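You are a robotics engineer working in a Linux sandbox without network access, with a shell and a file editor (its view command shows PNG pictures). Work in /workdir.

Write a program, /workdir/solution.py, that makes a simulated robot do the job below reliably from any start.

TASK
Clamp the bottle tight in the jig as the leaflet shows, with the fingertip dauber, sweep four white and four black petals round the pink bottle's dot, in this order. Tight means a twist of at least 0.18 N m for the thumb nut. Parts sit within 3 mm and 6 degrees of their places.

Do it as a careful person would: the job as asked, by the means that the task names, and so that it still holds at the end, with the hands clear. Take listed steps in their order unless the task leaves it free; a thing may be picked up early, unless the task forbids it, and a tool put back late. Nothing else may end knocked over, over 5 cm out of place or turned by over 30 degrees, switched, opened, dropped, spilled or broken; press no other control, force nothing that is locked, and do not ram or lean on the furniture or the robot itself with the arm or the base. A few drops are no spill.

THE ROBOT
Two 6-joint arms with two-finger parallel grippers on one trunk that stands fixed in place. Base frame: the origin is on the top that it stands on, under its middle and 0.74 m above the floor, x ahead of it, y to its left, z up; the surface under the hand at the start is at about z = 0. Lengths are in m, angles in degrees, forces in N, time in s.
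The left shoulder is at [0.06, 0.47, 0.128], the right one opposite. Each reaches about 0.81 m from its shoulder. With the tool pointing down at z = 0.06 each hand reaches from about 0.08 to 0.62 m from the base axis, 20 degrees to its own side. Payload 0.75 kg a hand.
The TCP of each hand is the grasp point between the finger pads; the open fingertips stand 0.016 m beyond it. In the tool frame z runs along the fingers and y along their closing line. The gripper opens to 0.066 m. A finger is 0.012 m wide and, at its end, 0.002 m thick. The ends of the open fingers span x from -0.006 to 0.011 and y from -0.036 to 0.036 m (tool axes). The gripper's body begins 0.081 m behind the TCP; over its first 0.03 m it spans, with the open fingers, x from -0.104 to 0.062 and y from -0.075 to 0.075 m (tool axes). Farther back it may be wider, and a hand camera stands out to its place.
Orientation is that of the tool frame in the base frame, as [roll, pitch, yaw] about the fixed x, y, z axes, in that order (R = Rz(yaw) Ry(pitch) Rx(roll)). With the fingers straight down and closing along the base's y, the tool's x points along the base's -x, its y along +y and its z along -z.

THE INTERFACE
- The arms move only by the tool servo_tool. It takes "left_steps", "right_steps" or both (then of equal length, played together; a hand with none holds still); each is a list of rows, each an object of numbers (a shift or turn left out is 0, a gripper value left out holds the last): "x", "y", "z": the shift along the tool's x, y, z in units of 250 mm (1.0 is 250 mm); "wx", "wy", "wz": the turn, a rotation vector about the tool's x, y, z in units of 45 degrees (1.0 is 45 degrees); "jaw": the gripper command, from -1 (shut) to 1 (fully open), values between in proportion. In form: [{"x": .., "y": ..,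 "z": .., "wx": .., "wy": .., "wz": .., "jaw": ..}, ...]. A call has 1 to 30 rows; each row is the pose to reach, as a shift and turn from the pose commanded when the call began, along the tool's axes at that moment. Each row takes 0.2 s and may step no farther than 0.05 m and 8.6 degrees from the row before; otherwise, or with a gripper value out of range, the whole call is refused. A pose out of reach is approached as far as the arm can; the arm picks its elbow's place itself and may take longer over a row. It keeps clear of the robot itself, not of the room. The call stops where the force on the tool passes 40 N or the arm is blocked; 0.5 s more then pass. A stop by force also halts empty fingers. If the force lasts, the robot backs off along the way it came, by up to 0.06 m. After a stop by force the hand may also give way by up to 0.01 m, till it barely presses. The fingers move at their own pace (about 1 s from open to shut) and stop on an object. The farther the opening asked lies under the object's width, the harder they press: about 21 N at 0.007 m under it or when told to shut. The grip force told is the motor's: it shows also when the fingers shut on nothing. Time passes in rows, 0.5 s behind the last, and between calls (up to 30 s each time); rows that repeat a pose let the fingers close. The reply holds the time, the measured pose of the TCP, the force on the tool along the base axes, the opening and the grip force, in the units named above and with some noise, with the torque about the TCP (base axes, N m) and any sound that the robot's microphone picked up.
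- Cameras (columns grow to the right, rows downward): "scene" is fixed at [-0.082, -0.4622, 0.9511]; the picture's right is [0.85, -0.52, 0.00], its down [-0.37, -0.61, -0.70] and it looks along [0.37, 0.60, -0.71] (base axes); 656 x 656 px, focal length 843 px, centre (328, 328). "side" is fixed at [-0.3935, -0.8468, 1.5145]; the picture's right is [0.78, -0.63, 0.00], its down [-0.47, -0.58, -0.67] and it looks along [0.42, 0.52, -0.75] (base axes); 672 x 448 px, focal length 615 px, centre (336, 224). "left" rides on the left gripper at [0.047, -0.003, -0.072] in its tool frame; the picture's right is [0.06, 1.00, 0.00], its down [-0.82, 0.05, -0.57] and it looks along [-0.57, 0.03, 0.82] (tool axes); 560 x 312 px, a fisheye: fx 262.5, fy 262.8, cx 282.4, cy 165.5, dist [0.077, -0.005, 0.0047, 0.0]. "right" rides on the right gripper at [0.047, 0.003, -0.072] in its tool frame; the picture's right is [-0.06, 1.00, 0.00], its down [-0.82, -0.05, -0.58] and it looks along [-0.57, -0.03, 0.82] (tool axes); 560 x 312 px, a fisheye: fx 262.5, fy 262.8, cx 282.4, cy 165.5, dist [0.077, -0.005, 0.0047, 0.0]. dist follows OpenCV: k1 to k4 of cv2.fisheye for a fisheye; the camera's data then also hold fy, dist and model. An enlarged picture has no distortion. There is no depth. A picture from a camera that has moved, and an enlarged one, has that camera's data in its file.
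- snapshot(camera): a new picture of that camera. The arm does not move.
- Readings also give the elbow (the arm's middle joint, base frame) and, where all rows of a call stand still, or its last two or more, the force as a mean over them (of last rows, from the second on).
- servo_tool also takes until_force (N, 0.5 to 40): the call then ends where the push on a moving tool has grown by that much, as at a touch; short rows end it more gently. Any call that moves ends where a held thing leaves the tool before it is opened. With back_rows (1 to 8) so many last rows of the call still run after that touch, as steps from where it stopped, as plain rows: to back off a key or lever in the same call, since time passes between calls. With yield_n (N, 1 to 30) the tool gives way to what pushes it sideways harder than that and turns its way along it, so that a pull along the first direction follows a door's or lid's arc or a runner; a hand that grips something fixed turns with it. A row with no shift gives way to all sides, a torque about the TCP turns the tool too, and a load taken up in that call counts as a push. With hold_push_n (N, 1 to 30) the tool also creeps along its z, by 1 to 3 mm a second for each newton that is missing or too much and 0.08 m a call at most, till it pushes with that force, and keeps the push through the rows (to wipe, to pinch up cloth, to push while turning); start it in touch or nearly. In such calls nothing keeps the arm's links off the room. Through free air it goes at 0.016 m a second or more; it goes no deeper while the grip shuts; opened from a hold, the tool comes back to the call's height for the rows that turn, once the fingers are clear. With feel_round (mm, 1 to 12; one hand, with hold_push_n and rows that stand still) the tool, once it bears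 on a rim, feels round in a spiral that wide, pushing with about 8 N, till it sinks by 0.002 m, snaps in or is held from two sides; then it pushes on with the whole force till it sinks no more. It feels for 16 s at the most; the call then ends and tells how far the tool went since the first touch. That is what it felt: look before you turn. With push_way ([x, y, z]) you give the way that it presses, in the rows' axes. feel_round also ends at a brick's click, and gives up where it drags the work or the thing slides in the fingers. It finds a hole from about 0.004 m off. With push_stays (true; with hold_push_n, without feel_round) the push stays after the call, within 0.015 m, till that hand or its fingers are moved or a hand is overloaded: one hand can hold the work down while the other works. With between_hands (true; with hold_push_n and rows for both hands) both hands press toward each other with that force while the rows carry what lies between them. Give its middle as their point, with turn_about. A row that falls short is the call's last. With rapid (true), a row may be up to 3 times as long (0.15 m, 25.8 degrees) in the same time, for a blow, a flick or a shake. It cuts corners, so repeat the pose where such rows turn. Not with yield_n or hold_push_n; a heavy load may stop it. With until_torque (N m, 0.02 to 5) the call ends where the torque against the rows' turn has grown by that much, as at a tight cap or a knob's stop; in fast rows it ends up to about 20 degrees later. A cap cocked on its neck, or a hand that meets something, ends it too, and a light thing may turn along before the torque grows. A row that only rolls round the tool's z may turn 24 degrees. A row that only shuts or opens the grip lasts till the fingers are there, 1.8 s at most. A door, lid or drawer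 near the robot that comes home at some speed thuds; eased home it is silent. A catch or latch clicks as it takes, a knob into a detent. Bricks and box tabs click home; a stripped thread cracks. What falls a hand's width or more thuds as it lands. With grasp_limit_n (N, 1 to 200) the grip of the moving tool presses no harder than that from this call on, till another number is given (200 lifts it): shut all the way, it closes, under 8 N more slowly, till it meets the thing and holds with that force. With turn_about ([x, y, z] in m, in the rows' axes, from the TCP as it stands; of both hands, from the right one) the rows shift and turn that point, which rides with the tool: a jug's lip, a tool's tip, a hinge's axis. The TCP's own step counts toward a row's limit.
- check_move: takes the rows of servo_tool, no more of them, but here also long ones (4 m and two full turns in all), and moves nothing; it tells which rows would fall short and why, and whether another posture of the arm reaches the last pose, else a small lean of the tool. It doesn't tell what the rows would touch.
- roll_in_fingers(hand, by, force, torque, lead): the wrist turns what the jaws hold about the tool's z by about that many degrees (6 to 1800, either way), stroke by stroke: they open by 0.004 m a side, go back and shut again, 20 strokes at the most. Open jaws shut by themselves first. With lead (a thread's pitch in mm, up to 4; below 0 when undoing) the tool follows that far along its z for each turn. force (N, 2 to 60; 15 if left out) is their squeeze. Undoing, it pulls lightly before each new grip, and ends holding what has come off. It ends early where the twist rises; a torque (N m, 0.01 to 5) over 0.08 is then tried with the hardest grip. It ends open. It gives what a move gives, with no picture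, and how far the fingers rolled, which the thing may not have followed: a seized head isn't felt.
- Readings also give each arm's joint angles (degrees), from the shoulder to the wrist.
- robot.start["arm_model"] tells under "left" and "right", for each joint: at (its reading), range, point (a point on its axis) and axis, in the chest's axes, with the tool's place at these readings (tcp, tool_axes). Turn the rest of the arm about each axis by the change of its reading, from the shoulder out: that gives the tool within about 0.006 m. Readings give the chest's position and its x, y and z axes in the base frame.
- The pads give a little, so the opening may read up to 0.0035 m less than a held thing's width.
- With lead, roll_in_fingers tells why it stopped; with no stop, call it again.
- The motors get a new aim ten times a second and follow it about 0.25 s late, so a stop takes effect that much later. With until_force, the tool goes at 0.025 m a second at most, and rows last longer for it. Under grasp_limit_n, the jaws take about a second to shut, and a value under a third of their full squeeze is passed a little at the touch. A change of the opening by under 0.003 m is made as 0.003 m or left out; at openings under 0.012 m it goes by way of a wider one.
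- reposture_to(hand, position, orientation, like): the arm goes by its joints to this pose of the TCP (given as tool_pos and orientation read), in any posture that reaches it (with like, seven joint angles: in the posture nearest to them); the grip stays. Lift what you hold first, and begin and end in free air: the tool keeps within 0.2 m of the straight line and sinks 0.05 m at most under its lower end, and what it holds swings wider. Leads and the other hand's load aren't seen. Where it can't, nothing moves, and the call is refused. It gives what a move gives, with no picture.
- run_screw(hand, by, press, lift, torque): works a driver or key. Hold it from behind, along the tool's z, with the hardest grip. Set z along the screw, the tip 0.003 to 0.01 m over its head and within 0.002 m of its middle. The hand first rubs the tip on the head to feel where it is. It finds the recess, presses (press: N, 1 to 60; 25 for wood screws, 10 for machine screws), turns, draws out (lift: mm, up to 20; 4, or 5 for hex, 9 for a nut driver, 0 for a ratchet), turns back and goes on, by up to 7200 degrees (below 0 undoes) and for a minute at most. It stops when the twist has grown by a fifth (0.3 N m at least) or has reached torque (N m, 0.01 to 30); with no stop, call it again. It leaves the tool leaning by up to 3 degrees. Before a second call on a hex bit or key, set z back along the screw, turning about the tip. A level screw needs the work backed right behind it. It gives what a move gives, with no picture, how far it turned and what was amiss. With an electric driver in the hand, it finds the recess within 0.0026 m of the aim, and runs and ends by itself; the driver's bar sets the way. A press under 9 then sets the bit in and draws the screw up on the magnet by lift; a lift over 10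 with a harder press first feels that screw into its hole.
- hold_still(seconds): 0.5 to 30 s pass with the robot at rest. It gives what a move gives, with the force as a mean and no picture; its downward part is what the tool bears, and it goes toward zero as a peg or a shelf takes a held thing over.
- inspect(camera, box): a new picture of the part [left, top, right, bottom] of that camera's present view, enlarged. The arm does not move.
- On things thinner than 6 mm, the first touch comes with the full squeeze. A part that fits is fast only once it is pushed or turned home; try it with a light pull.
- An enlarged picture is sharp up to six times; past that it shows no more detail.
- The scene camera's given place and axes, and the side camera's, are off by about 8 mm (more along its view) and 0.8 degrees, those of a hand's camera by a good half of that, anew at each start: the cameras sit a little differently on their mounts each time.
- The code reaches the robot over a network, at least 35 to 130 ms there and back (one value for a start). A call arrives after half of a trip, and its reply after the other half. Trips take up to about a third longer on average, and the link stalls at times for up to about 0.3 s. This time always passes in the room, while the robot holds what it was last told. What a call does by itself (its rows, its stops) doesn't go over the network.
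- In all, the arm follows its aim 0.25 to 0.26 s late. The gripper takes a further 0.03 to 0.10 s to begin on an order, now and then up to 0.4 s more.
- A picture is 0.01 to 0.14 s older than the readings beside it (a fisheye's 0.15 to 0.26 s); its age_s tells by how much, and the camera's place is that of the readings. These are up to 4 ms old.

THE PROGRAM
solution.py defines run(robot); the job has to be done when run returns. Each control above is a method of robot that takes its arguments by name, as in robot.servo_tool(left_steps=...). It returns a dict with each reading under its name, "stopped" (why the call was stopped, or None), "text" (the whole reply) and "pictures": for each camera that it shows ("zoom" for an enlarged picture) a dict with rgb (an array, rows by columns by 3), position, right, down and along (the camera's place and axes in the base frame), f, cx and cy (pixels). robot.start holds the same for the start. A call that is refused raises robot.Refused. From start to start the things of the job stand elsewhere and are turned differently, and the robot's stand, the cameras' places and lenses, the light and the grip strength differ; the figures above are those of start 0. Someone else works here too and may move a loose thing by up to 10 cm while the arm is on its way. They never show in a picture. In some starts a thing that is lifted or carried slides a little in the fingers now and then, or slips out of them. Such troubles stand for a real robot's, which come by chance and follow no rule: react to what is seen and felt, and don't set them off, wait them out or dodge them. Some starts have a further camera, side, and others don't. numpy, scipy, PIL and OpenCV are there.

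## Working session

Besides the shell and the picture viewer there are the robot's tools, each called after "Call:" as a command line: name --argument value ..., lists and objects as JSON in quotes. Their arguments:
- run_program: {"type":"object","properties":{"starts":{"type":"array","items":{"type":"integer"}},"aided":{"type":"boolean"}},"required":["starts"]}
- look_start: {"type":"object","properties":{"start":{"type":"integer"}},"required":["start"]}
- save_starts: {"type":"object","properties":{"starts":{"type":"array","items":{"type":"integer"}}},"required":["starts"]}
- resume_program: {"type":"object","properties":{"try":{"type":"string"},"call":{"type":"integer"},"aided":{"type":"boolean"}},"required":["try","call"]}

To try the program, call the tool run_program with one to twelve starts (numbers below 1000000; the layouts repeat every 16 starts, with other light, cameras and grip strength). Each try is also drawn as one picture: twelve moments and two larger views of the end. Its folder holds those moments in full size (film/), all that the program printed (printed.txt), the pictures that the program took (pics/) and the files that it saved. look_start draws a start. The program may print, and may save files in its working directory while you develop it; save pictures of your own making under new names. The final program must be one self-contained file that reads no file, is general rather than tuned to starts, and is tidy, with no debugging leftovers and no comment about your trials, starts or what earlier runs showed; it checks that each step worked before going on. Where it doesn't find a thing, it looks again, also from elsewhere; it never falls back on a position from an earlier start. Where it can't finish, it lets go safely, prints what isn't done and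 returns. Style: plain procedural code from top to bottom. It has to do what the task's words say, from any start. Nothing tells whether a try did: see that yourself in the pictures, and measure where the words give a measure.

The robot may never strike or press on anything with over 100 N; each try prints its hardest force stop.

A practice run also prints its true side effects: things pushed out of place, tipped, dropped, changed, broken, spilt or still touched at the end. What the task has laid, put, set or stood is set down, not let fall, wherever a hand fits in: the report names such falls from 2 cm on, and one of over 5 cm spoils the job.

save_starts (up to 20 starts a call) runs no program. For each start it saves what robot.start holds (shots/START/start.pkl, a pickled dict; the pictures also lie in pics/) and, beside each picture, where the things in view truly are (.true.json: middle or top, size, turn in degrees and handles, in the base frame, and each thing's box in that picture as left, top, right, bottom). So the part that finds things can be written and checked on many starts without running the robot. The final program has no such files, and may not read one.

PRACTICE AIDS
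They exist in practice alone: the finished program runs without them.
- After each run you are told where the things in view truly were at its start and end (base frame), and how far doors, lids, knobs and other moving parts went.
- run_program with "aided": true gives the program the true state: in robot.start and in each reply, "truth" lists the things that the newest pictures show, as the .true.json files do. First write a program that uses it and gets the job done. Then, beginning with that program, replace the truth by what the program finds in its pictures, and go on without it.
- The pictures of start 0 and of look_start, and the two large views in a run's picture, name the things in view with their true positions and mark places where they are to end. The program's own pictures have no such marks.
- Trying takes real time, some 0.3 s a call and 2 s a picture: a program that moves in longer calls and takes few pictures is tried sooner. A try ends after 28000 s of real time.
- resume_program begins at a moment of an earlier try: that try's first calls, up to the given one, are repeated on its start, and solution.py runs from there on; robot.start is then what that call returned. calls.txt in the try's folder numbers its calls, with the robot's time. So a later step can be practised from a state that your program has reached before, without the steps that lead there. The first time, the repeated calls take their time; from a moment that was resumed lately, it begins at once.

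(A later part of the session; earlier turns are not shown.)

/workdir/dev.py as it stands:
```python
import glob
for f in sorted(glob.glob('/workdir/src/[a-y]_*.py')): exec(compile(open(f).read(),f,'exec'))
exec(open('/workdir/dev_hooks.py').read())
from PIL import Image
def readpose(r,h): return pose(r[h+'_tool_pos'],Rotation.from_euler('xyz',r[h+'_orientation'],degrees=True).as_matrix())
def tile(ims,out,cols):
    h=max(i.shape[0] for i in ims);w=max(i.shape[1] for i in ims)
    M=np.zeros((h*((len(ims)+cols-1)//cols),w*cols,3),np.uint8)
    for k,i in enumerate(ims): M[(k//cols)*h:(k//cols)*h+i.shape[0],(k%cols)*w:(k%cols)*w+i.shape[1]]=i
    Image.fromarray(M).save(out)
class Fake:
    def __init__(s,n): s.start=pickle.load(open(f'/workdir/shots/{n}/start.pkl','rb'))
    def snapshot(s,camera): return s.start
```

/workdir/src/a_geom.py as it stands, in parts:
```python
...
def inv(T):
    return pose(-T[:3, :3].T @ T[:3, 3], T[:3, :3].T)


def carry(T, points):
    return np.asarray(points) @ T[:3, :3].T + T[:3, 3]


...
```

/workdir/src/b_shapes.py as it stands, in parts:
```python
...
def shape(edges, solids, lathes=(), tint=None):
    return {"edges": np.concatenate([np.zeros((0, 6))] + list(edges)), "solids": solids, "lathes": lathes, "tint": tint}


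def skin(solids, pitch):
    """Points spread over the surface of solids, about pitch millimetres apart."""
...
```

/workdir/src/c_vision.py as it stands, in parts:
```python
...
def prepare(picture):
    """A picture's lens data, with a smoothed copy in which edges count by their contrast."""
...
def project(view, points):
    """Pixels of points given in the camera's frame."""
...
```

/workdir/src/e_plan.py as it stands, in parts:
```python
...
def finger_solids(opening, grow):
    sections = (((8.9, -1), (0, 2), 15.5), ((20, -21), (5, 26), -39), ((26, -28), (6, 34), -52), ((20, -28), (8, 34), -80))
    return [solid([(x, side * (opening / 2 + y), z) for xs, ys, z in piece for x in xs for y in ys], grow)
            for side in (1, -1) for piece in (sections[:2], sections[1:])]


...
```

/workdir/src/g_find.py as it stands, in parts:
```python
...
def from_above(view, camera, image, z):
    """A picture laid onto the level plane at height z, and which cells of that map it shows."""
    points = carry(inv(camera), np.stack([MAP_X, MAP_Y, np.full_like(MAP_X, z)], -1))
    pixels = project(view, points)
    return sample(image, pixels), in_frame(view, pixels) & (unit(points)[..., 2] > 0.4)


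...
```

Call:
run_program --starts '[2,3,4,5,6,8,9,10,11,12,13,14]' --aided true

```text
start 2: the program ran to its end; ended at 177 s after 87 calls; force stops 0; side effects: none; picture: runs/031_start2/film.png
truly, at the start (base frame, m): bottle saddle middle [0.284, 0.468, 0.023], turned 129.0 degrees; end stop middle [0.43, 0.485, 0.043], turned -90.0 degrees; bottle saddle middle [0.357, 0.154, 0.023], turned 157.0 degrees; end stop middle [0.43, 0.385, 0.043], turned -90.0 degrees; neck rest middle [0.202, 0.376, 0.037], turned 78.0 degrees; clamp bar middle [0.388, 0.556, 0.007], turned -24.0 degrees; pink bottle middle [0.43, 0.1, 0.04], turned 0.0 degrees; thumb nut middle [0.339, 0.364, 0.009], turned 77.0 degrees; thumb nut middle [0.318, 0.53, 0.009], turned -18.0 degrees; fingertip dauber middle [0.432, -0.125, 0.05], turned -90.0 degrees; drying rack middle [0.28, -0.285, 0.014], turned -90.0 degrees; resin palette middle [0.442, -0.254, 0.008], turned 99.0 degrees; drying rack leaflet middle [0.624, -0.335, 0.133], turned -90.0 degrees
truly, at the end (base frame, m): bottle saddle middle [0.284, 0.468, 0.023], turned 129.0 degrees; end stop middle [0.43, 0.485, 0.043], turned -90.0 degrees; bottle saddle middle [0.357, 0.154, 0.023], turned 157.0 degrees; end stop middle [0.43, 0.385, 0.043], turned -90.0 degrees; neck rest middle [0.202, 0.376, 0.037], turned 78.0 degrees; clamp bar middle [0.388, 0.556, 0.007], turned -24.0 degrees; pink bottle middle [0.43, 0.1, 0.04], turned 0.0 degrees; thumb nut middle [0.339, 0.364, 0.009], turned 77.0 degrees; thumb nut middle [0.318, 0.53, 0.009], turned -18.0 degrees; fingertip dauber middle [0.432, -0.125, 0.05], turned -90.0 degrees; drying rack middle [0.28, -0.285, 0.014], turned -90.0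 degrees; resin palette middle [0.442, -0.254, 0.008], turned 99.0 degrees; drying rack leaflet middle [0.624, -0.335, 0.133], turned -90.0 degrees

start 3: the program ran to its end; ended at 160 s after 84 calls; force stops 0; side effects: none; picture: runs/031_start3/film.png
truly, at the start (base frame, m): bottle saddle middle [0.354, 0.31, 0.023], turned -164.0 degrees; end stop middle [0.43, 0.485, 0.043], turned -90.0 degrees; bottle saddle middle [0.395, 0.562, 0.023], turned 116.0 degrees; end stop middle [0.43, 0.385, 0.043], turned -90.0 degrees; neck rest middle [0.314, 0.436, 0.037], turned -29.0 degrees; clamp bar middle [0.291, 0.521, 0.007], turned 86.0 degrees; pink bottle middle [0.43, 0.1, 0.04], turned 0.0 degrees; thumb nut middle [0.157, 0.269, 0.009], turned -81.0 degrees; thumb nut middle [0.168, 0.352, 0.009], turned 146.0 degrees; fingertip dauber middle [0.432, -0.125, 0.05], turned -90.0 degrees; drying rack middle [0.28, -0.285, 0.014], turned -90.0 degrees; resin palette middle [0.42, -0.23, 0.008], turned 93.0 degrees; drying rack leaflet middle [0.624, -0.335, 0.133], turned -90.0 degrees
truly, at the end (base frame, m): bottle saddle middle [0.354, 0.31, 0.023], turned -164.0 degrees; end stop middle [0.43, 0.485, 0.043], turned -90.0 degrees; bottle saddle middle [0.395, 0.562, 0.023], turned 116.0 degrees; end stop middle [0.43, 0.385, 0.043], turned -90.0 degrees; neck rest middle [0.314, 0.436, 0.037], turned -29.0 degrees; clamp bar middle [0.291, 0.521, 0.007], turned 86.0 degrees; pink bottle middle [0.43, 0.1, 0.04], turned 0.0 degrees; thumb nut middle [0.157, 0.269, 0.009], turned -81.0 degrees; thumb nut middle [0.168, 0.352, 0.009], turned 146.0 degrees; fingertip dauber middle [0.432, -0.125, 0.05], turned -90.0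 degrees; drying rack middle [0.28, -0.285, 0.014], turned -90.0 degrees; resin palette middle [0.42, -0.23, 0.008], turned 93.0 degrees; drying rack leaflet middle [0.624, -0.335, 0.133], turned -90.0 degrees

start 4: the program ran to its end; ended at 175 s after 87 calls; force stops 0; side effects: none; picture: runs/031_start4/film.png
truly, at the start (base frame, m): bottle saddle middle [0.3, 0.547, 0.023], turned 85.0 degrees; end stop middle [0.43, 0.485, 0.043], turned -90.0 degrees; bottle saddle middle [0.339, 0.398, 0.023], turned -89.0 degrees; end stop middle [0.43, 0.385, 0.043], turned -90.0 degrees; neck rest middle [0.199, 0.275, 0.037], turned -33.0 degrees; clamp bar middle [0.213, 0.516, 0.007], turned 153.0 degrees; pink bottle middle [0.43, 0.1, 0.04], turned 0.0 degrees; thumb nut middle [0.337, 0.442, 0.009], turned -75.0 degrees; thumb nut middle [0.153, 0.356, 0.009], turned -85.0 degrees; fingertip dauber middle [0.432, -0.125, 0.05], turned -90.0 degrees; drying rack middle [0.28, -0.285, 0.014], turned -90.0 degrees; resin palette middle [0.426, -0.295, 0.008], turned 81.0 degrees; drying rack leaflet middle [0.624, -0.335, 0.133], turned -90.0 degrees
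truly, at the end (base frame, m): bottle saddle middle [0.3, 0.547, 0.023], turned 85.0 degrees; end stop middle [0.43, 0.485, 0.043], turned -90.0 degrees; bottle saddle middle [0.339, 0.398, 0.023], turned -89.0 degrees; end stop middle [0.43, 0.385, 0.043], turned -90.0 degrees; neck rest middle [0.199, 0.275, 0.037], turned -33.0 degrees; clamp bar middle [0.213, 0.516, 0.007], turned 153.0 degrees; pink bottle middle [0.43, 0.1, 0.04], turned 0.0 degrees; thumb nut middle [0.337, 0.442, 0.009], turned -75.0 degrees; thumb nut middle [0.153, 0.356, 0.009], turned -85.0 degrees; fingertip dauber middle [0.432, -0.125, 0.05], turned -90.0 degrees; drying rack middle [0.28, -0.285, 0.014], turned -90.0 degrees; resin palette middle [0.426, -0.295, 0.008], turned 81.0 degrees; drying rack leaflet middle [0.624, -0.335, 0.133], turned -90.0 degrees

start 5: the program ran to its end; ended at 173 s after 83 calls; force stops 0; side effects: none; picture: runs/031_start5/film.png
truly, at the start (base frame, m): bottle saddle middle [0.105, 0.258, 0.023], turned 15.0 degrees; end stop middle [0.43, 0.485, 0.043], turned -90.0 degrees; bottle saddle middle [0.44, 0.57, 0.023], turned -126.0 degrees; end stop middle [0.43, 0.385, 0.043], turned -90.0 degrees; neck rest middle [0.283, 0.346, 0.037], turned 71.0 degrees; clamp bar middle [0.232, 0.46, 0.007], turned -83.0 degrees; pink bottle middle [0.43, 0.1, 0.04], turned 0.0 degrees; thumb nut middle [0.358, 0.274, 0.009], turned -19.0 degrees; thumb nut middle [0.234, 0.58, 0.009], turned -96.0 degrees; fingertip dauber middle [0.432, -0.125, 0.05], turned -90.0 degrees; drying rack middle [0.28, -0.285, 0.014], turned -90.0 degrees; drying rack leaflet middle [0.624, -0.335, 0.133], turned -90.0 degrees; resin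 palette middle [0.442, -0.235, 0.008], turned 77.0 degrees
truly, at the end (base frame, m): bottle saddle middle [0.105, 0.258, 0.023], turned 15.0 degrees; end stop middle [0.43, 0.485, 0.043], turned -90.0 degrees; bottle saddle middle [0.44, 0.57, 0.023], turned -126.0 degrees; end stop middle [0.43, 0.385, 0.043], turned -90.0 degrees; neck rest middle [0.283, 0.346, 0.037], turned 71.0 degrees; clamp bar middle [0.232, 0.46, 0.007], turned -83.0 degrees; pink bottle middle [0.43, 0.1, 0.04], turned 0.0 degrees; thumb nut middle [0.358, 0.274, 0.009], turned -19.0 degrees; thumb nut middle [0.234, 0.58, 0.009], turned -96.0 degrees; fingertip dauber middle [0.432, -0.125, 0.05], turned -90.0 degrees; drying rack middle [0.28, -0.285, 0.014], turned -90.0 degrees; resin palette middle [0.442, -0.235, 0.008], turned 77.0 degrees; drying rack leaflet middle [0.624, -0.335, 0.133], turned -90.0 degrees

start 6: the program ran to its end; ended at 158 s after 84 calls; force stops 0; side effects: none; picture: runs/031_start6/film.png
truly, at the start (base frame, m): bottle saddle middle [0.435, 0.574, 0.023], turned -80.0 degrees; end stop middle [0.43, 0.485, 0.043], turned -90.0 degrees; bottle saddle middle [0.305, 0.396, 0.023], turned 165.0 degrees; end stop middle [0.43, 0.385, 0.043], turned -90.0 degrees; neck rest middle [0.223, 0.45, 0.037], turned -35.0 degrees; clamp bar middle [0.325, 0.564, 0.007], turned -82.0 degrees; pink bottle middle [0.43, 0.1, 0.04], turned 0.0 degrees; thumb nut middle [0.295, 0.502, 0.009], turned 156.0 degrees; thumb nut middle [0.109, 0.269, 0.009], turned 45.0 degrees; fingertip dauber middle [0.432, -0.125, 0.05], turned -90.0 degrees; drying rack middle [0.28, -0.285, 0.014], turned -90.0 degrees; jig leaflet middle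 [0.626, 0.13, 0.133], turned -88.0 degrees; drying rack leaflet middle [0.624, -0.335, 0.133], turned -90.0 degrees; resin palette middle [0.456, -0.229, 0.008], turned 98.0 degrees
truly, at the end (base frame, m): bottle saddle middle [0.435, 0.574, 0.023], turned -80.0 degrees; end stop middle [0.43, 0.485, 0.043], turned -90.0 degrees; bottle saddle middle [0.305, 0.396, 0.023], turned 165.0 degrees; end stop middle [0.43, 0.385, 0.043], turned -90.0 degrees; neck rest middle [0.223, 0.45, 0.037], turned -35.0 degrees; clamp bar middle [0.325, 0.564, 0.007], turned -82.0 degrees; pink bottle middle [0.43, 0.1, 0.04], turned 0.0 degrees; thumb nut middle [0.295, 0.502, 0.009], turned 156.0 degrees; thumb nut middle [0.109, 0.269, 0.009], turned 45.0 degrees; fingertip dauber middle [0.432, -0.125, 0.05], turned -90.0 degrees; drying rack middle [0.28, -0.285, 0.014], turned -90.0 degrees; jig leaflet middle [0.626, 0.13, 0.133], turned -88.0 degrees; drying rack leaflet middle [0.624, -0.335, 0.133], turned -90.0 degrees; resin palette middle [0.456, -0.229, 0.008], turned 98.0 degrees

start 8: the program ran to its end; ended at 170 s after 83 calls; force stops 0; side effects: none; picture: runs/031_start8/film.png
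truly, at the start (base frame, m): bottle saddle middle [0.156, 0.187, 0.023], turned -94.0 degrees; end stop middle [0.43, 0.485, 0.043], turned -90.0 degrees; bottle saddle middle [0.477, 0.555, 0.023], turned -106.0 degrees; end stop middle [0.43, 0.385, 0.043], turned -90.0 degrees; neck rest middle [0.292, 0.385, 0.037], turned -86.0 degrees; clamp bar middle [0.29, 0.554, 0.007], turned -53.0 degrees; pink bottle middle [0.43, 0.1, 0.04], turned 0.0 degrees; thumb nut middle [0.078, 0.33, 0.009], turned -169.0 degrees; thumb nut middle [0.351, 0.058, 0.009], turned -117.0 degrees; fingertip dauber middle [0.432, -0.125, 0.05], turned -90.0 degrees; drying rack middle [0.28, -0.285, 0.014], turned -90.0 degrees; resin palette middle [0.429, -0.293, 0.008], turned 75.0 degrees; drying rack leaflet middle [0.624, -0.335, 0.133], turned -90.0 degrees; jig leaflet middle [0.609, 0.132, 0.133], turned -89.0 degrees
truly, at the end (base frame, m): bottle saddle middle [0.156, 0.187, 0.023], turned -94.0 degrees; end stop middle [0.43, 0.485, 0.043], turned -90.0 degrees; bottle saddle middle [0.477, 0.555, 0.023], turned -106.0 degrees; end stop middle [0.43, 0.385, 0.043], turned -90.0 degrees; neck rest middle [0.292, 0.385, 0.037], turned -86.0 degrees; clamp bar middle [0.29, 0.554, 0.007], turned -53.0 degrees; pink bottle middle [0.43, 0.1, 0.04], turned 0.0 degrees; thumb nut middle [0.078, 0.33, 0.009], turned -169.0 degrees; thumb nut middle [0.351, 0.058, 0.009], turned -117.0 degrees; fingertip dauber middle [0.432, -0.125, 0.05], turned -90.0 degrees; drying rack middle [0.28, -0.285, 0.014], turned -90.0 degrees; resin palette middle [0.429, -0.293, 0.008], turned 75.0 degrees; drying rack leaflet middle [0.624, -0.335, 0.133], turned -90.0 degrees; jig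 leaflet middle [0.609, 0.132, 0.133], turned -89.0 degrees

start 9: the program ran to its end; ended at 169 s after 86 calls; force stops 0; side effects: none; picture: runs/031_start9/film.png
truly, at the start (base frame, m): bottle saddle middle [0.424, 0.276, 0.023], turned 97.0 degrees; end stop middle [0.43, 0.485, 0.043], turned -90.0 degrees; bottle saddle middle [0.43, 0.335, 0.027], turned -90.0 degrees; end stop middle [0.43, 0.385, 0.043], turned -90.0 degrees; neck rest middle [0.331, 0.392, 0.037], turned 45.0 degrees; clamp bar middle [0.242, 0.548, 0.007], turned 87.0 degrees; pink bottle middle [0.43, 0.1, 0.04], turned 0.0 degrees; thumb nut middle [0.142, 0.25, 0.009], turned 7.0 degrees; thumb nut middle [0.314, 0.491, 0.009], turned 43.0 degrees; fingertip dauber middle [0.432, -0.125, 0.05], turned -90.0 degrees; drying rack middle [0.28, -0.285, 0.014], turned -90.0 degrees; resin palette middle [0.437, -0.267, 0.008], turned 56.0 degrees; drying rack leaflet middle [0.624, -0.335, 0.133], turned -90.0 degrees; jig leaflet middle [0.607, 0.113, 0.133], turned -90.0 degrees
truly, at the end (base frame, m): bottle saddle middle [0.424, 0.276, 0.023], turned 97.0 degrees; end stop middle [0.43, 0.485, 0.043], turned -90.0 degrees; bottle saddle middle [0.43, 0.335, 0.027], turned -90.0 degrees; end stop middle [0.43, 0.385, 0.043], turned -90.0 degrees; neck rest middle [0.331, 0.392, 0.037], turned 45.0 degrees; clamp bar middle [0.242, 0.548, 0.007], turned 87.0 degrees; pink bottle middle [0.43, 0.1, 0.04], turned 0.0 degrees; thumb nut middle [0.142, 0.25, 0.009], turned 7.0 degrees; thumb nut middle [0.314, 0.491, 0.009], turned 43.0 degrees; fingertip dauber middle [0.432, -0.125, 0.05], turned -90.0 degrees; drying rack middle [0.28, -0.285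, 0.014], turned -90.0 degrees; resin palette middle [0.437, -0.267, 0.008], turned 56.0 degrees; drying rack leaflet middle [0.624, -0.335, 0.133], turned -90.0 degrees; jig leaflet middle [0.607, 0.113, 0.133], turned -90.0 degrees

start 10: the program ran to its end; ended at 171 s after 83 calls; force stops 0; side effects: none; picture: runs/031_start10/film.png
truly, at the start (base frame, m): bottle saddle middle [0.312, 0.414, 0.023], turned 21.0 degrees; end stop middle [0.43, 0.485, 0.043], turned -90.0 degrees; bottle saddle middle [0.146, 0.332, 0.023], turned -2.0 degrees; end stop middle [0.43, 0.385, 0.043], turned -90.0 degrees; neck rest middle [0.37, 0.556, 0.037], turned -18.0 degrees; clamp bar middle [0.455, 0.57, 0.007], turned -131.0 degrees; pink bottle middle [0.43, 0.1, 0.04], turned 0.0 degrees; thumb nut middle [0.243, 0.563, 0.009], turned 66.0 degrees; thumb nut middle [0.3, 0.337, 0.009], turned 48.0 degrees; fingertip dauber middle [0.432, -0.125, 0.05], turned -90.0 degrees; drying rack middle [0.28, -0.285, 0.014], turned -90.0 degrees; resin palette middle [0.433, -0.262, 0.008], turned 104.0 degrees; drying rack leaflet middle [0.624, -0.335, 0.133], turned -90.0 degrees; jig leaflet middle [0.61, 0.108, 0.133], turned -93.0 degrees
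truly, at the end (base frame, m): bottle saddle middle [0.312, 0.414, 0.023], turned 21.0 degrees; end stop middle [0.43, 0.485, 0.043], turned -90.0 degrees; bottle saddle middle [0.146, 0.332, 0.023], turned -2.0 degrees; end stop middle [0.43, 0.385, 0.043], turned -90.0 degrees; neck rest middle [0.37, 0.556, 0.037], turned -18.0 degrees; clamp bar middle [0.455, 0.57, 0.007], turned -131.0 degrees; pink bottle middle [0.43, 0.1, 0.04], turned 0.0 degrees; thumb nut middle [0.243, 0.563, 0.009], turned 66.0 degrees; thumb nut middle [0.3, 0.337, 0.009], turned 48.0 degrees; fingertip dauber middle [0.432, -0.125, 0.05], turned -90.0 degrees; drying rack middle [0.28, -0.285, 0.014], turned -90.0 degrees; resin palette middle [0.433, -0.262, 0.008], turned 104.0 degrees; drying rack leaflet middle [0.624, -0.335, 0.133], turned -90.0 degrees; jig leaflet middle [0.61, 0.108, 0.133], turned -93.0 degrees

start 11: the program ran to its end; ended at 166 s after 84 calls; force stops 0; side effects: none; picture: runs/031_start11/film.png
truly, at the start (base frame, m): bottle saddle middle [0.509, 0.554, 0.023], turned -126.0 degrees; end stop middle [0.43, 0.485, 0.043], turned -90.0 degrees; bottle saddle middle [0.276, 0.453, 0.023], turned 148.0 degrees; end stop middle [0.43, 0.385, 0.043], turned -90.0 degrees; neck rest middle [0.33, 0.314, 0.037], turned 25.0 degrees; clamp bar middle [0.08, 0.225, 0.007], turned -15.0 degrees; pink bottle middle [0.43, 0.1, 0.04], turned 0.0 degrees; thumb nut middle [0.418, 0.275, 0.009], turned 76.0 degrees; thumb nut middle [0.212, 0.525, 0.009], turned 169.0 degrees; fingertip dauber middle [0.432, -0.125, 0.05], turned -90.0 degrees; drying rack middle [0.28, -0.285, 0.014], turned -90.0 degrees; resin palette middle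 [0.447, -0.266, 0.008], turned 112.0 degrees; drying rack leaflet middle [0.624, -0.335, 0.133], turned -90.0 degrees
truly, at the end (base frame, m): bottle saddle middle [0.509, 0.554, 0.023], turned -126.0 degrees; end stop middle [0.43, 0.485, 0.043], turned -90.0 degrees; bottle saddle middle [0.276, 0.453, 0.023], turned 148.0 degrees; end stop middle [0.43, 0.385, 0.043], turned -90.0 degrees; neck rest middle [0.33, 0.314, 0.037], turned 25.0 degrees; clamp bar middle [0.08, 0.225, 0.007], turned -15.0 degrees; pink bottle middle [0.43, 0.1, 0.04], turned 0.0 degrees; thumb nut middle [0.418, 0.275, 0.009], turned 76.0 degrees; thumb nut middle [0.212, 0.525, 0.009], turned 169.0 degrees; fingertip dauber middle [0.432, -0.125, 0.05], turned -90.0 degrees; drying rack middle [0.28, -0.285, 0.014], turned -90.0 degrees; resin palette middle [0.447, -0.266, 0.008], turned 112.0 degrees; drying rack leaflet middle [0.624, -0.335, 0.133], turned -90.0 degrees

start 12: the program ran to its end; ended at 169 s after 84 calls; force stops 0; side effects: none; picture: runs/031_start12/film.png
truly, at the start (base frame, m): bottle saddle middle [0.423, 0.564, 0.023], turned -116.0 degrees; end stop middle [0.43, 0.485, 0.043], turned -90.0 degrees; bottle saddle middle [0.259, 0.381, 0.023], turned -17.0 degrees; end stop middle [0.43, 0.385, 0.043], turned -90.0 degrees; neck rest middle [0.351, 0.299, 0.037], turned -112.0 degrees; clamp bar middle [0.316, 0.535, 0.007], turned -94.0 degrees; pink bottle middle [0.43, 0.1, 0.04], turned 0.0 degrees; thumb nut middle [0.258, 0.476, 0.009], turned 143.0 degrees; thumb nut middle [0.354, 0.102, 0.009], turned -43.0 degrees; fingertip dauber middle [0.432, -0.125, 0.05], turned -90.0 degrees; drying rack middle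 [0.28, -0.285, 0.014], turned -90.0 degrees; resin palette middle [0.424, -0.28, 0.008], turned 89.0 degrees; drying rack leaflet middle [0.624, -0.335, 0.133], turned -90.0 degrees
truly, at the end (base frame, m): bottle saddle middle [0.423, 0.564, 0.023], turned -116.0 degrees; end stop middle [0.43, 0.485, 0.043], turned -90.0 degrees; bottle saddle middle [0.259, 0.381, 0.023], turned -17.0 degrees; end stop middle [0.43, 0.385, 0.043], turned -90.0 degrees; neck rest middle [0.351, 0.299, 0.037], turned -112.0 degrees; clamp bar middle [0.316, 0.535, 0.007], turned -94.0 degrees; pink bottle middle [0.43, 0.1, 0.04], turned 0.0 degrees; thumb nut middle [0.258, 0.476, 0.009], turned 143.0 degrees; thumb nut middle [0.354, 0.102, 0.009], turned -43.0 degrees; fingertip dauber middle [0.432, -0.125, 0.05], turned -90.0 degrees; drying rack middle [0.28, -0.285, 0.014], turned -90.0 degrees; resin palette middle [0.424, -0.28, 0.008], turned 89.0 degrees; drying rack leaflet middle [0.624, -0.335, 0.133], turned -90.0 degrees

start 13: the program ran to its end; ended at 169 s after 84 calls; force stops 0; side effects: none; picture: runs/031_start13/film.png
truly, at the start (base frame, m): bottle saddle middle [0.11, 0.187, 0.023], turned 165.0 degrees; end stop middle [0.43, 0.485, 0.043], turned -90.0 degrees; bottle saddle middle [0.357, 0.26, 0.023], turned -4.0 degrees; end stop middle [0.43, 0.385, 0.043], turned -90.0 degrees; neck rest middle [0.228, 0.434, 0.037], turned -103.0 degrees; clamp bar middle [0.27, 0.537, 0.007], turned 31.0 degrees; pink bottle middle [0.43, 0.1, 0.04], turned 0.0 degrees; thumb nut middle [0.494, 0.538, 0.009], turned -174.0 degrees; thumb nut middle [0.453, 0.289, 0.009], turned 67.0 degrees; fingertip dauber middle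 [0.432, -0.125, 0.05], turned -90.0 degrees; drying rack middle [0.28, -0.285, 0.014], turned -90.0 degrees; resin palette middle [0.417, -0.27, 0.008], turned 94.0 degrees; drying rack leaflet middle [0.624, -0.335, 0.133], turned -90.0 degrees
truly, at the end (base frame, m): bottle saddle middle [0.11, 0.187, 0.023], turned 165.0 degrees; end stop middle [0.43, 0.485, 0.043], turned -90.0 degrees; bottle saddle middle [0.357, 0.26, 0.023], turned -4.0 degrees; end stop middle [0.43, 0.385, 0.043], turned -90.0 degrees; neck rest middle [0.228, 0.434, 0.037], turned -103.0 degrees; clamp bar middle [0.27, 0.537, 0.007], turned 31.0 degrees; pink bottle middle [0.43, 0.1, 0.04], turned 0.0 degrees; thumb nut middle [0.494, 0.538, 0.009], turned -174.0 degrees; thumb nut middle [0.453, 0.289, 0.009], turned 67.0 degrees; fingertip dauber middle [0.432, -0.125, 0.05], turned -90.0 degrees; drying rack middle [0.28, -0.285, 0.014], turned -90.0 degrees; resin palette middle [0.417, -0.27, 0.008], turned 94.0 degrees; drying rack leaflet middle [0.624, -0.335, 0.133], turned -90.0 degrees

start 14: the program ran to its end; ended at 172 s after 86 calls; force stops 0; side effects: none; picture: runs/031_start14/film.png
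truly, at the start (base frame, m): bottle saddle middle [0.374, 0.563, 0.023], turned 175.0 degrees; end stop middle [0.43, 0.485, 0.043], turned -90.0 degrees; bottle saddle middle [0.321, 0.336, 0.023], turned -122.0 degrees; end stop middle [0.43, 0.385, 0.043], turned -90.0 degrees; neck rest middle [0.329, 0.439, 0.037], turned -63.0 degrees; clamp bar middle [0.147, 0.301, 0.007], turned -86.0 degrees; pink bottle middle [0.43, 0.1, 0.04], turned 0.0 degrees; thumb nut middle [0.235, 0.531, 0.009], turned -94.0 degrees; thumb nut middle [0.426, 0.565, 0.009], turned -12.0 degrees; fingertip dauber middle [0.432, -0.125, 0.05], turned -90.0 degrees; drying rack middle [0.28, -0.285, 0.014], turned -90.0 degrees; resin palette middle [0.425, -0.259, 0.008], turned 97.0 degrees; drying rack leaflet middle [0.624, -0.335, 0.133], turned -90.0 degrees
truly, at the end (base frame, m): bottle saddle middle [0.374, 0.563, 0.023], turned 175.0 degrees; end stop middle [0.43, 0.485, 0.043], turned -90.0 degrees; bottle saddle middle [0.321, 0.336, 0.023], turned -122.0 degrees; end stop middle [0.43, 0.385, 0.043], turned -90.0 degrees; neck rest middle [0.329, 0.439, 0.037], turned -63.0 degrees; clamp bar middle [0.147, 0.301, 0.007], turned -86.0 degrees; pink bottle middle [0.43, 0.1, 0.04], turned 0.0 degrees; thumb nut middle [0.235, 0.531, 0.009], turned -94.0 degrees; thumb nut middle [0.426, 0.565, 0.009], turned -12.0 degrees; fingertip dauber middle [0.432, -0.125, 0.05], turned -90.0 degrees; drying rack middle [0.28, -0.285, 0.014], turned -90.0 degrees; resin palette middle [0.425, -0.259, 0.008], turned 97.0 degrees; drying rack leaflet middle [0.624, -0.335, 0.133], turned -90.0 degrees
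```

```bash
cd /workdir; grep -l FAILED runs/031_*/log.txt; cat > /tmp/v1.py <<'E'
exec(open('/workdir/dev.py').read())
S=[2,3,4,5,6,8,9,10,11,12,13,14]
ims=[]
for s in S:
    R=pickle.load(open(f'runs/031_start{s}/records.pkl','rb'))
    z=[r for r in R if r['name']=='palettez']
    ims.append(cv2.resize(z[0]['view']['rgb'],(400,400),interpolation=cv2.INTER_AREA))
tile(ims,'/tmp/m.png',4)
E
python3 /tmp/v1.py; grep errors runs/031_*/log.txt | cut -c1-150
```

```text
runs/031_start10/log.txt:errors [-0.98 -0.18 -0.29  2.06  0.11 -2.33  0.04 -0.09  0.08 -0.12  5.89  2.14  0.45]
runs/031_start10/log.txt:errors [ 0.38  0.09 -0.38 -0.19  2.05  4.35 -0.03  0.1  -0.23 -0.16 20.34  3.87  0.32]
runs/031_start11/log.txt:errors [-1.32  0.57  0.39  0.36  0.21 -1.98  0.   -0.26  0.23  0.24 -2.09 -6.36  0.52]
runs/031_start11/log.txt:errors [ 2.03  0.51 -1.09 -2.74 -2.2   1.2   0.    0.2  -0.08 -0.27  8.22 -7.7   0.31]
runs/031_start12/log.txt:errors [-1.15 -0.17  0.32  3.79 -1.57  5.78 -0.01 -0.19  0.   -0.17 -5.25 -1.63  0.64]
runs/031_start12/log.txt:errors [-0.1   0.16 -0.09  0.67 -1.68 -1.04 -0.02 -0.05 -0.24 -0.05 -5.7   2.37  0.37]
runs/031_start13/log.txt:errors [ 0.06  0.17 -0.15 -0.73  0.25  1.02  0.01 -0.07 -0.16 -0.01  2.32  0.39  0.5 ]
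runs/031_start13/log.txt:errors [ 0.04  0.33  0.2   0.93 -1.51 -2.5  -0.04 -0.09 -0.35 -0.22  1.59  1.02  0.46]
runs/031_start14/log.txt:errors [ 1.08  0.31 -1.22 -3.16  1.79 -4.19  0.06  0.2  -0.23 -0.27  0.54  1.42  0.43]
runs/031_start14/log.txt:errors [ 0.79  0.13  0.23 -2.77 -1.07 -0.68 -0.03 -0.11  0.07 -0.36 -9.02 -2.84 -0.23]
runs/031_start2/log.txt:errors [  0.93  -0.01  -0.28   1.22  -1.08  -1.43  -0.01  -0.1    0.04  -0.59 -11.5   -9.46   0.11]
runs/031_start2/log.txt:errors [ -2.45   0.39  -0.82   3.98  -0.13   0.28  -0.03   0.08  -0.52   0.03 -27.47  -3.78   0.19]
runs/031_start3/log.txt:errors [  0.78  -0.06  -0.56  -3.    -1.05   1.64   0.03   0.15   0.45  -0.21 -10.93  10.44   0.38]
runs/031_start3/log.txt:errors [-0.69  0.26 -2.21  2.05  1.22 -3.87  0.02  0.56 -0.55  0.16 -3.44  8.12  0.7 ]
runs/031_start4/log.txt:errors [ -0.99  -0.45   0.04   4.55   1.89  -2.19   0.04  -0.04  -0.25  -0.48  -4.2  -11.2    0.87]
runs/031_start4/log.txt:errors [  0.14   0.54  -0.36  -1.87   0.04   0.19  -0.04  -0.07  -0.41  -0.19 -19.47  -8.42  -0.62]
runs/031_start5/log.txt:errors [ 0.6   0.19 -0.73 -1.54  0.6  -1.09  0.02  0.11  0.03  0.09  0.57 -3.52  0.43]
runs/031_start5/log.txt:errors [-0.64  0.27 -0.03  1.73  1.65 -0.09 -0.04 -0.01 -0.49 -0.27  2.82 -2.11  0.52]
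runs/031_start6/log.txt:errors [-1.29 -0.69 -0.37  3.59  0.16 -2.6   0.05  0.23  0.17 -0.44  1.29  4.37  0.87]
runs/031_start6/log.txt:errors [-0.41  0.27 -1.52  2.09  0.94  2.73 -0.    0.34 -0.21 -0.23  4.88  9.42  0.3 ]
runs/031_start8/log.txt:errors [-1.17  0.04 -0.86  2.02  0.42  0.18  0.03  0.1   0.14 -0.14  6.4   3.13  0.58]
runs/031_start8/log.txt:errors [-0.1   0.63 -0.57  1.53  0.4   3.85 -0.04 -0.01 -0.39  0.   13.91  6.17  0.88]
runs/031_start9/log.txt:errors [ 0.12 -0.35 -0.35  0.78 -0.18 -3.76  0.04  0.08  0.07  0.36  4.64  2.04  0.64]
runs/031_start9/log.txt:errors [-0.28 -0.37  0.66  0.18  1.86 -1.35 -0.02 -0.1   0.28 -0.17  7.54  3.26  0.4 ]
```

View /tmp/m.png

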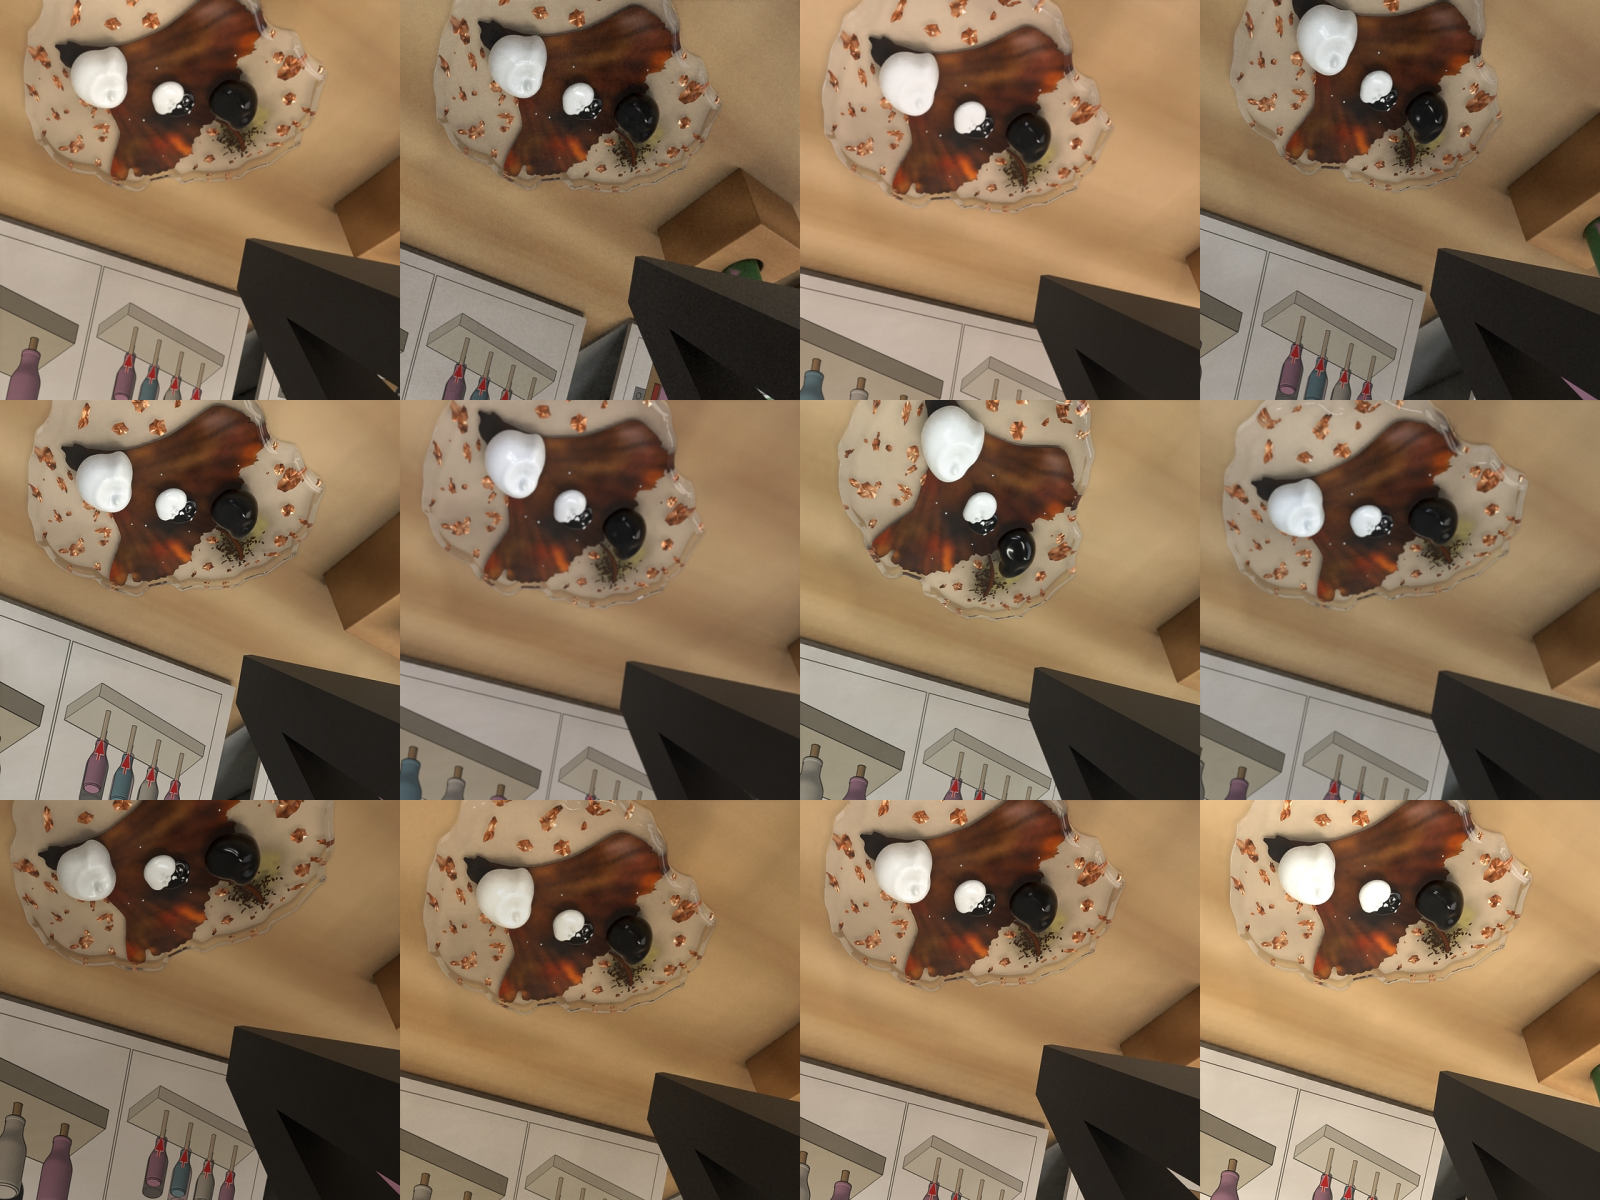

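```bash
cd /workdir; cat > tools/sv.py <<'E'
exec(open('/workdir/dev.py').read());exec(open('/workdir/tools/common.py').read())
import json
S=[2,3,4,5,6,8,9,10,11,12,13,14]
def load(s,name='survey',side=None,run='031'):
    R=pickle.load(open(f'/workdir/runs/{run}_start{s}/records.pkl','rb'));out=[]
    for r in R:
        if r['name']==name and side in(None,r['side']):
            v=prepare(r['view']);v['camera']=r['tool']@r['mount'];v['r']=r;out.append(v)
    return out
def truths(s):
    seen={}
    for f in glob.glob(f'/workdir/shots/{s%16}/pics/*.true.json'):
        d=json.load(open(f))
        for t in (d if isinstance(d,list) else d['things']): seen[(t['name'],tuple(t['centre']))]=t
    return list(seen.values())
def finger_mask(v):
    r=v['r'];m=np.zeros(v['rgb'].shape[:2],np.uint8)
    for body in finger_solids(r['opening'],1.5):
        px=project(v,carry(inv(r['mount']),skin([body],3)))
        cv2.fillConvexPoly(m,cv2.convexHull(px.round().astype(np.int32)),1)
    return m
E
cat > /tmp/v1.py <<'E'
exec(open('/workdir/tools/sv.py').read())
ims=[]
for s in (3,8,11):
    V=load(s);st=[]
    for v in V:
        m=finger_mask(v)
        im,ok=from_above(v,v['camera'],v['rgb'].astype(np.float32),0);mm,_=from_above(v,v['camera'],m.astype(np.float32),0)
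        im[~ok|(mm>0)]=np.nan;st.append(im)
    M=np.nan_to_num(np.nanmedian(st,0)).astype(np.uint8)
    ims.append(cv2.resize(M[::-1],None,fx=1.8,fy=1.8))
tile(ims,'/tmp/m.png',3)
V=load(3);tile([ (v['rgb']*(1-0.0*finger_mask(v)[...,None])+np.array([60,0,0])*finger_mask(v)[...,None]).clip(0,255).astype(np.uint8) for v in V],'/tmp/m2.png',3)
E
python3 /tmp/v1.py 2>&1 | grep -v -i warn
```

```text
  M=np.nan_to_num(np.nanmedian(st,0)).astype(np.uint8)
```

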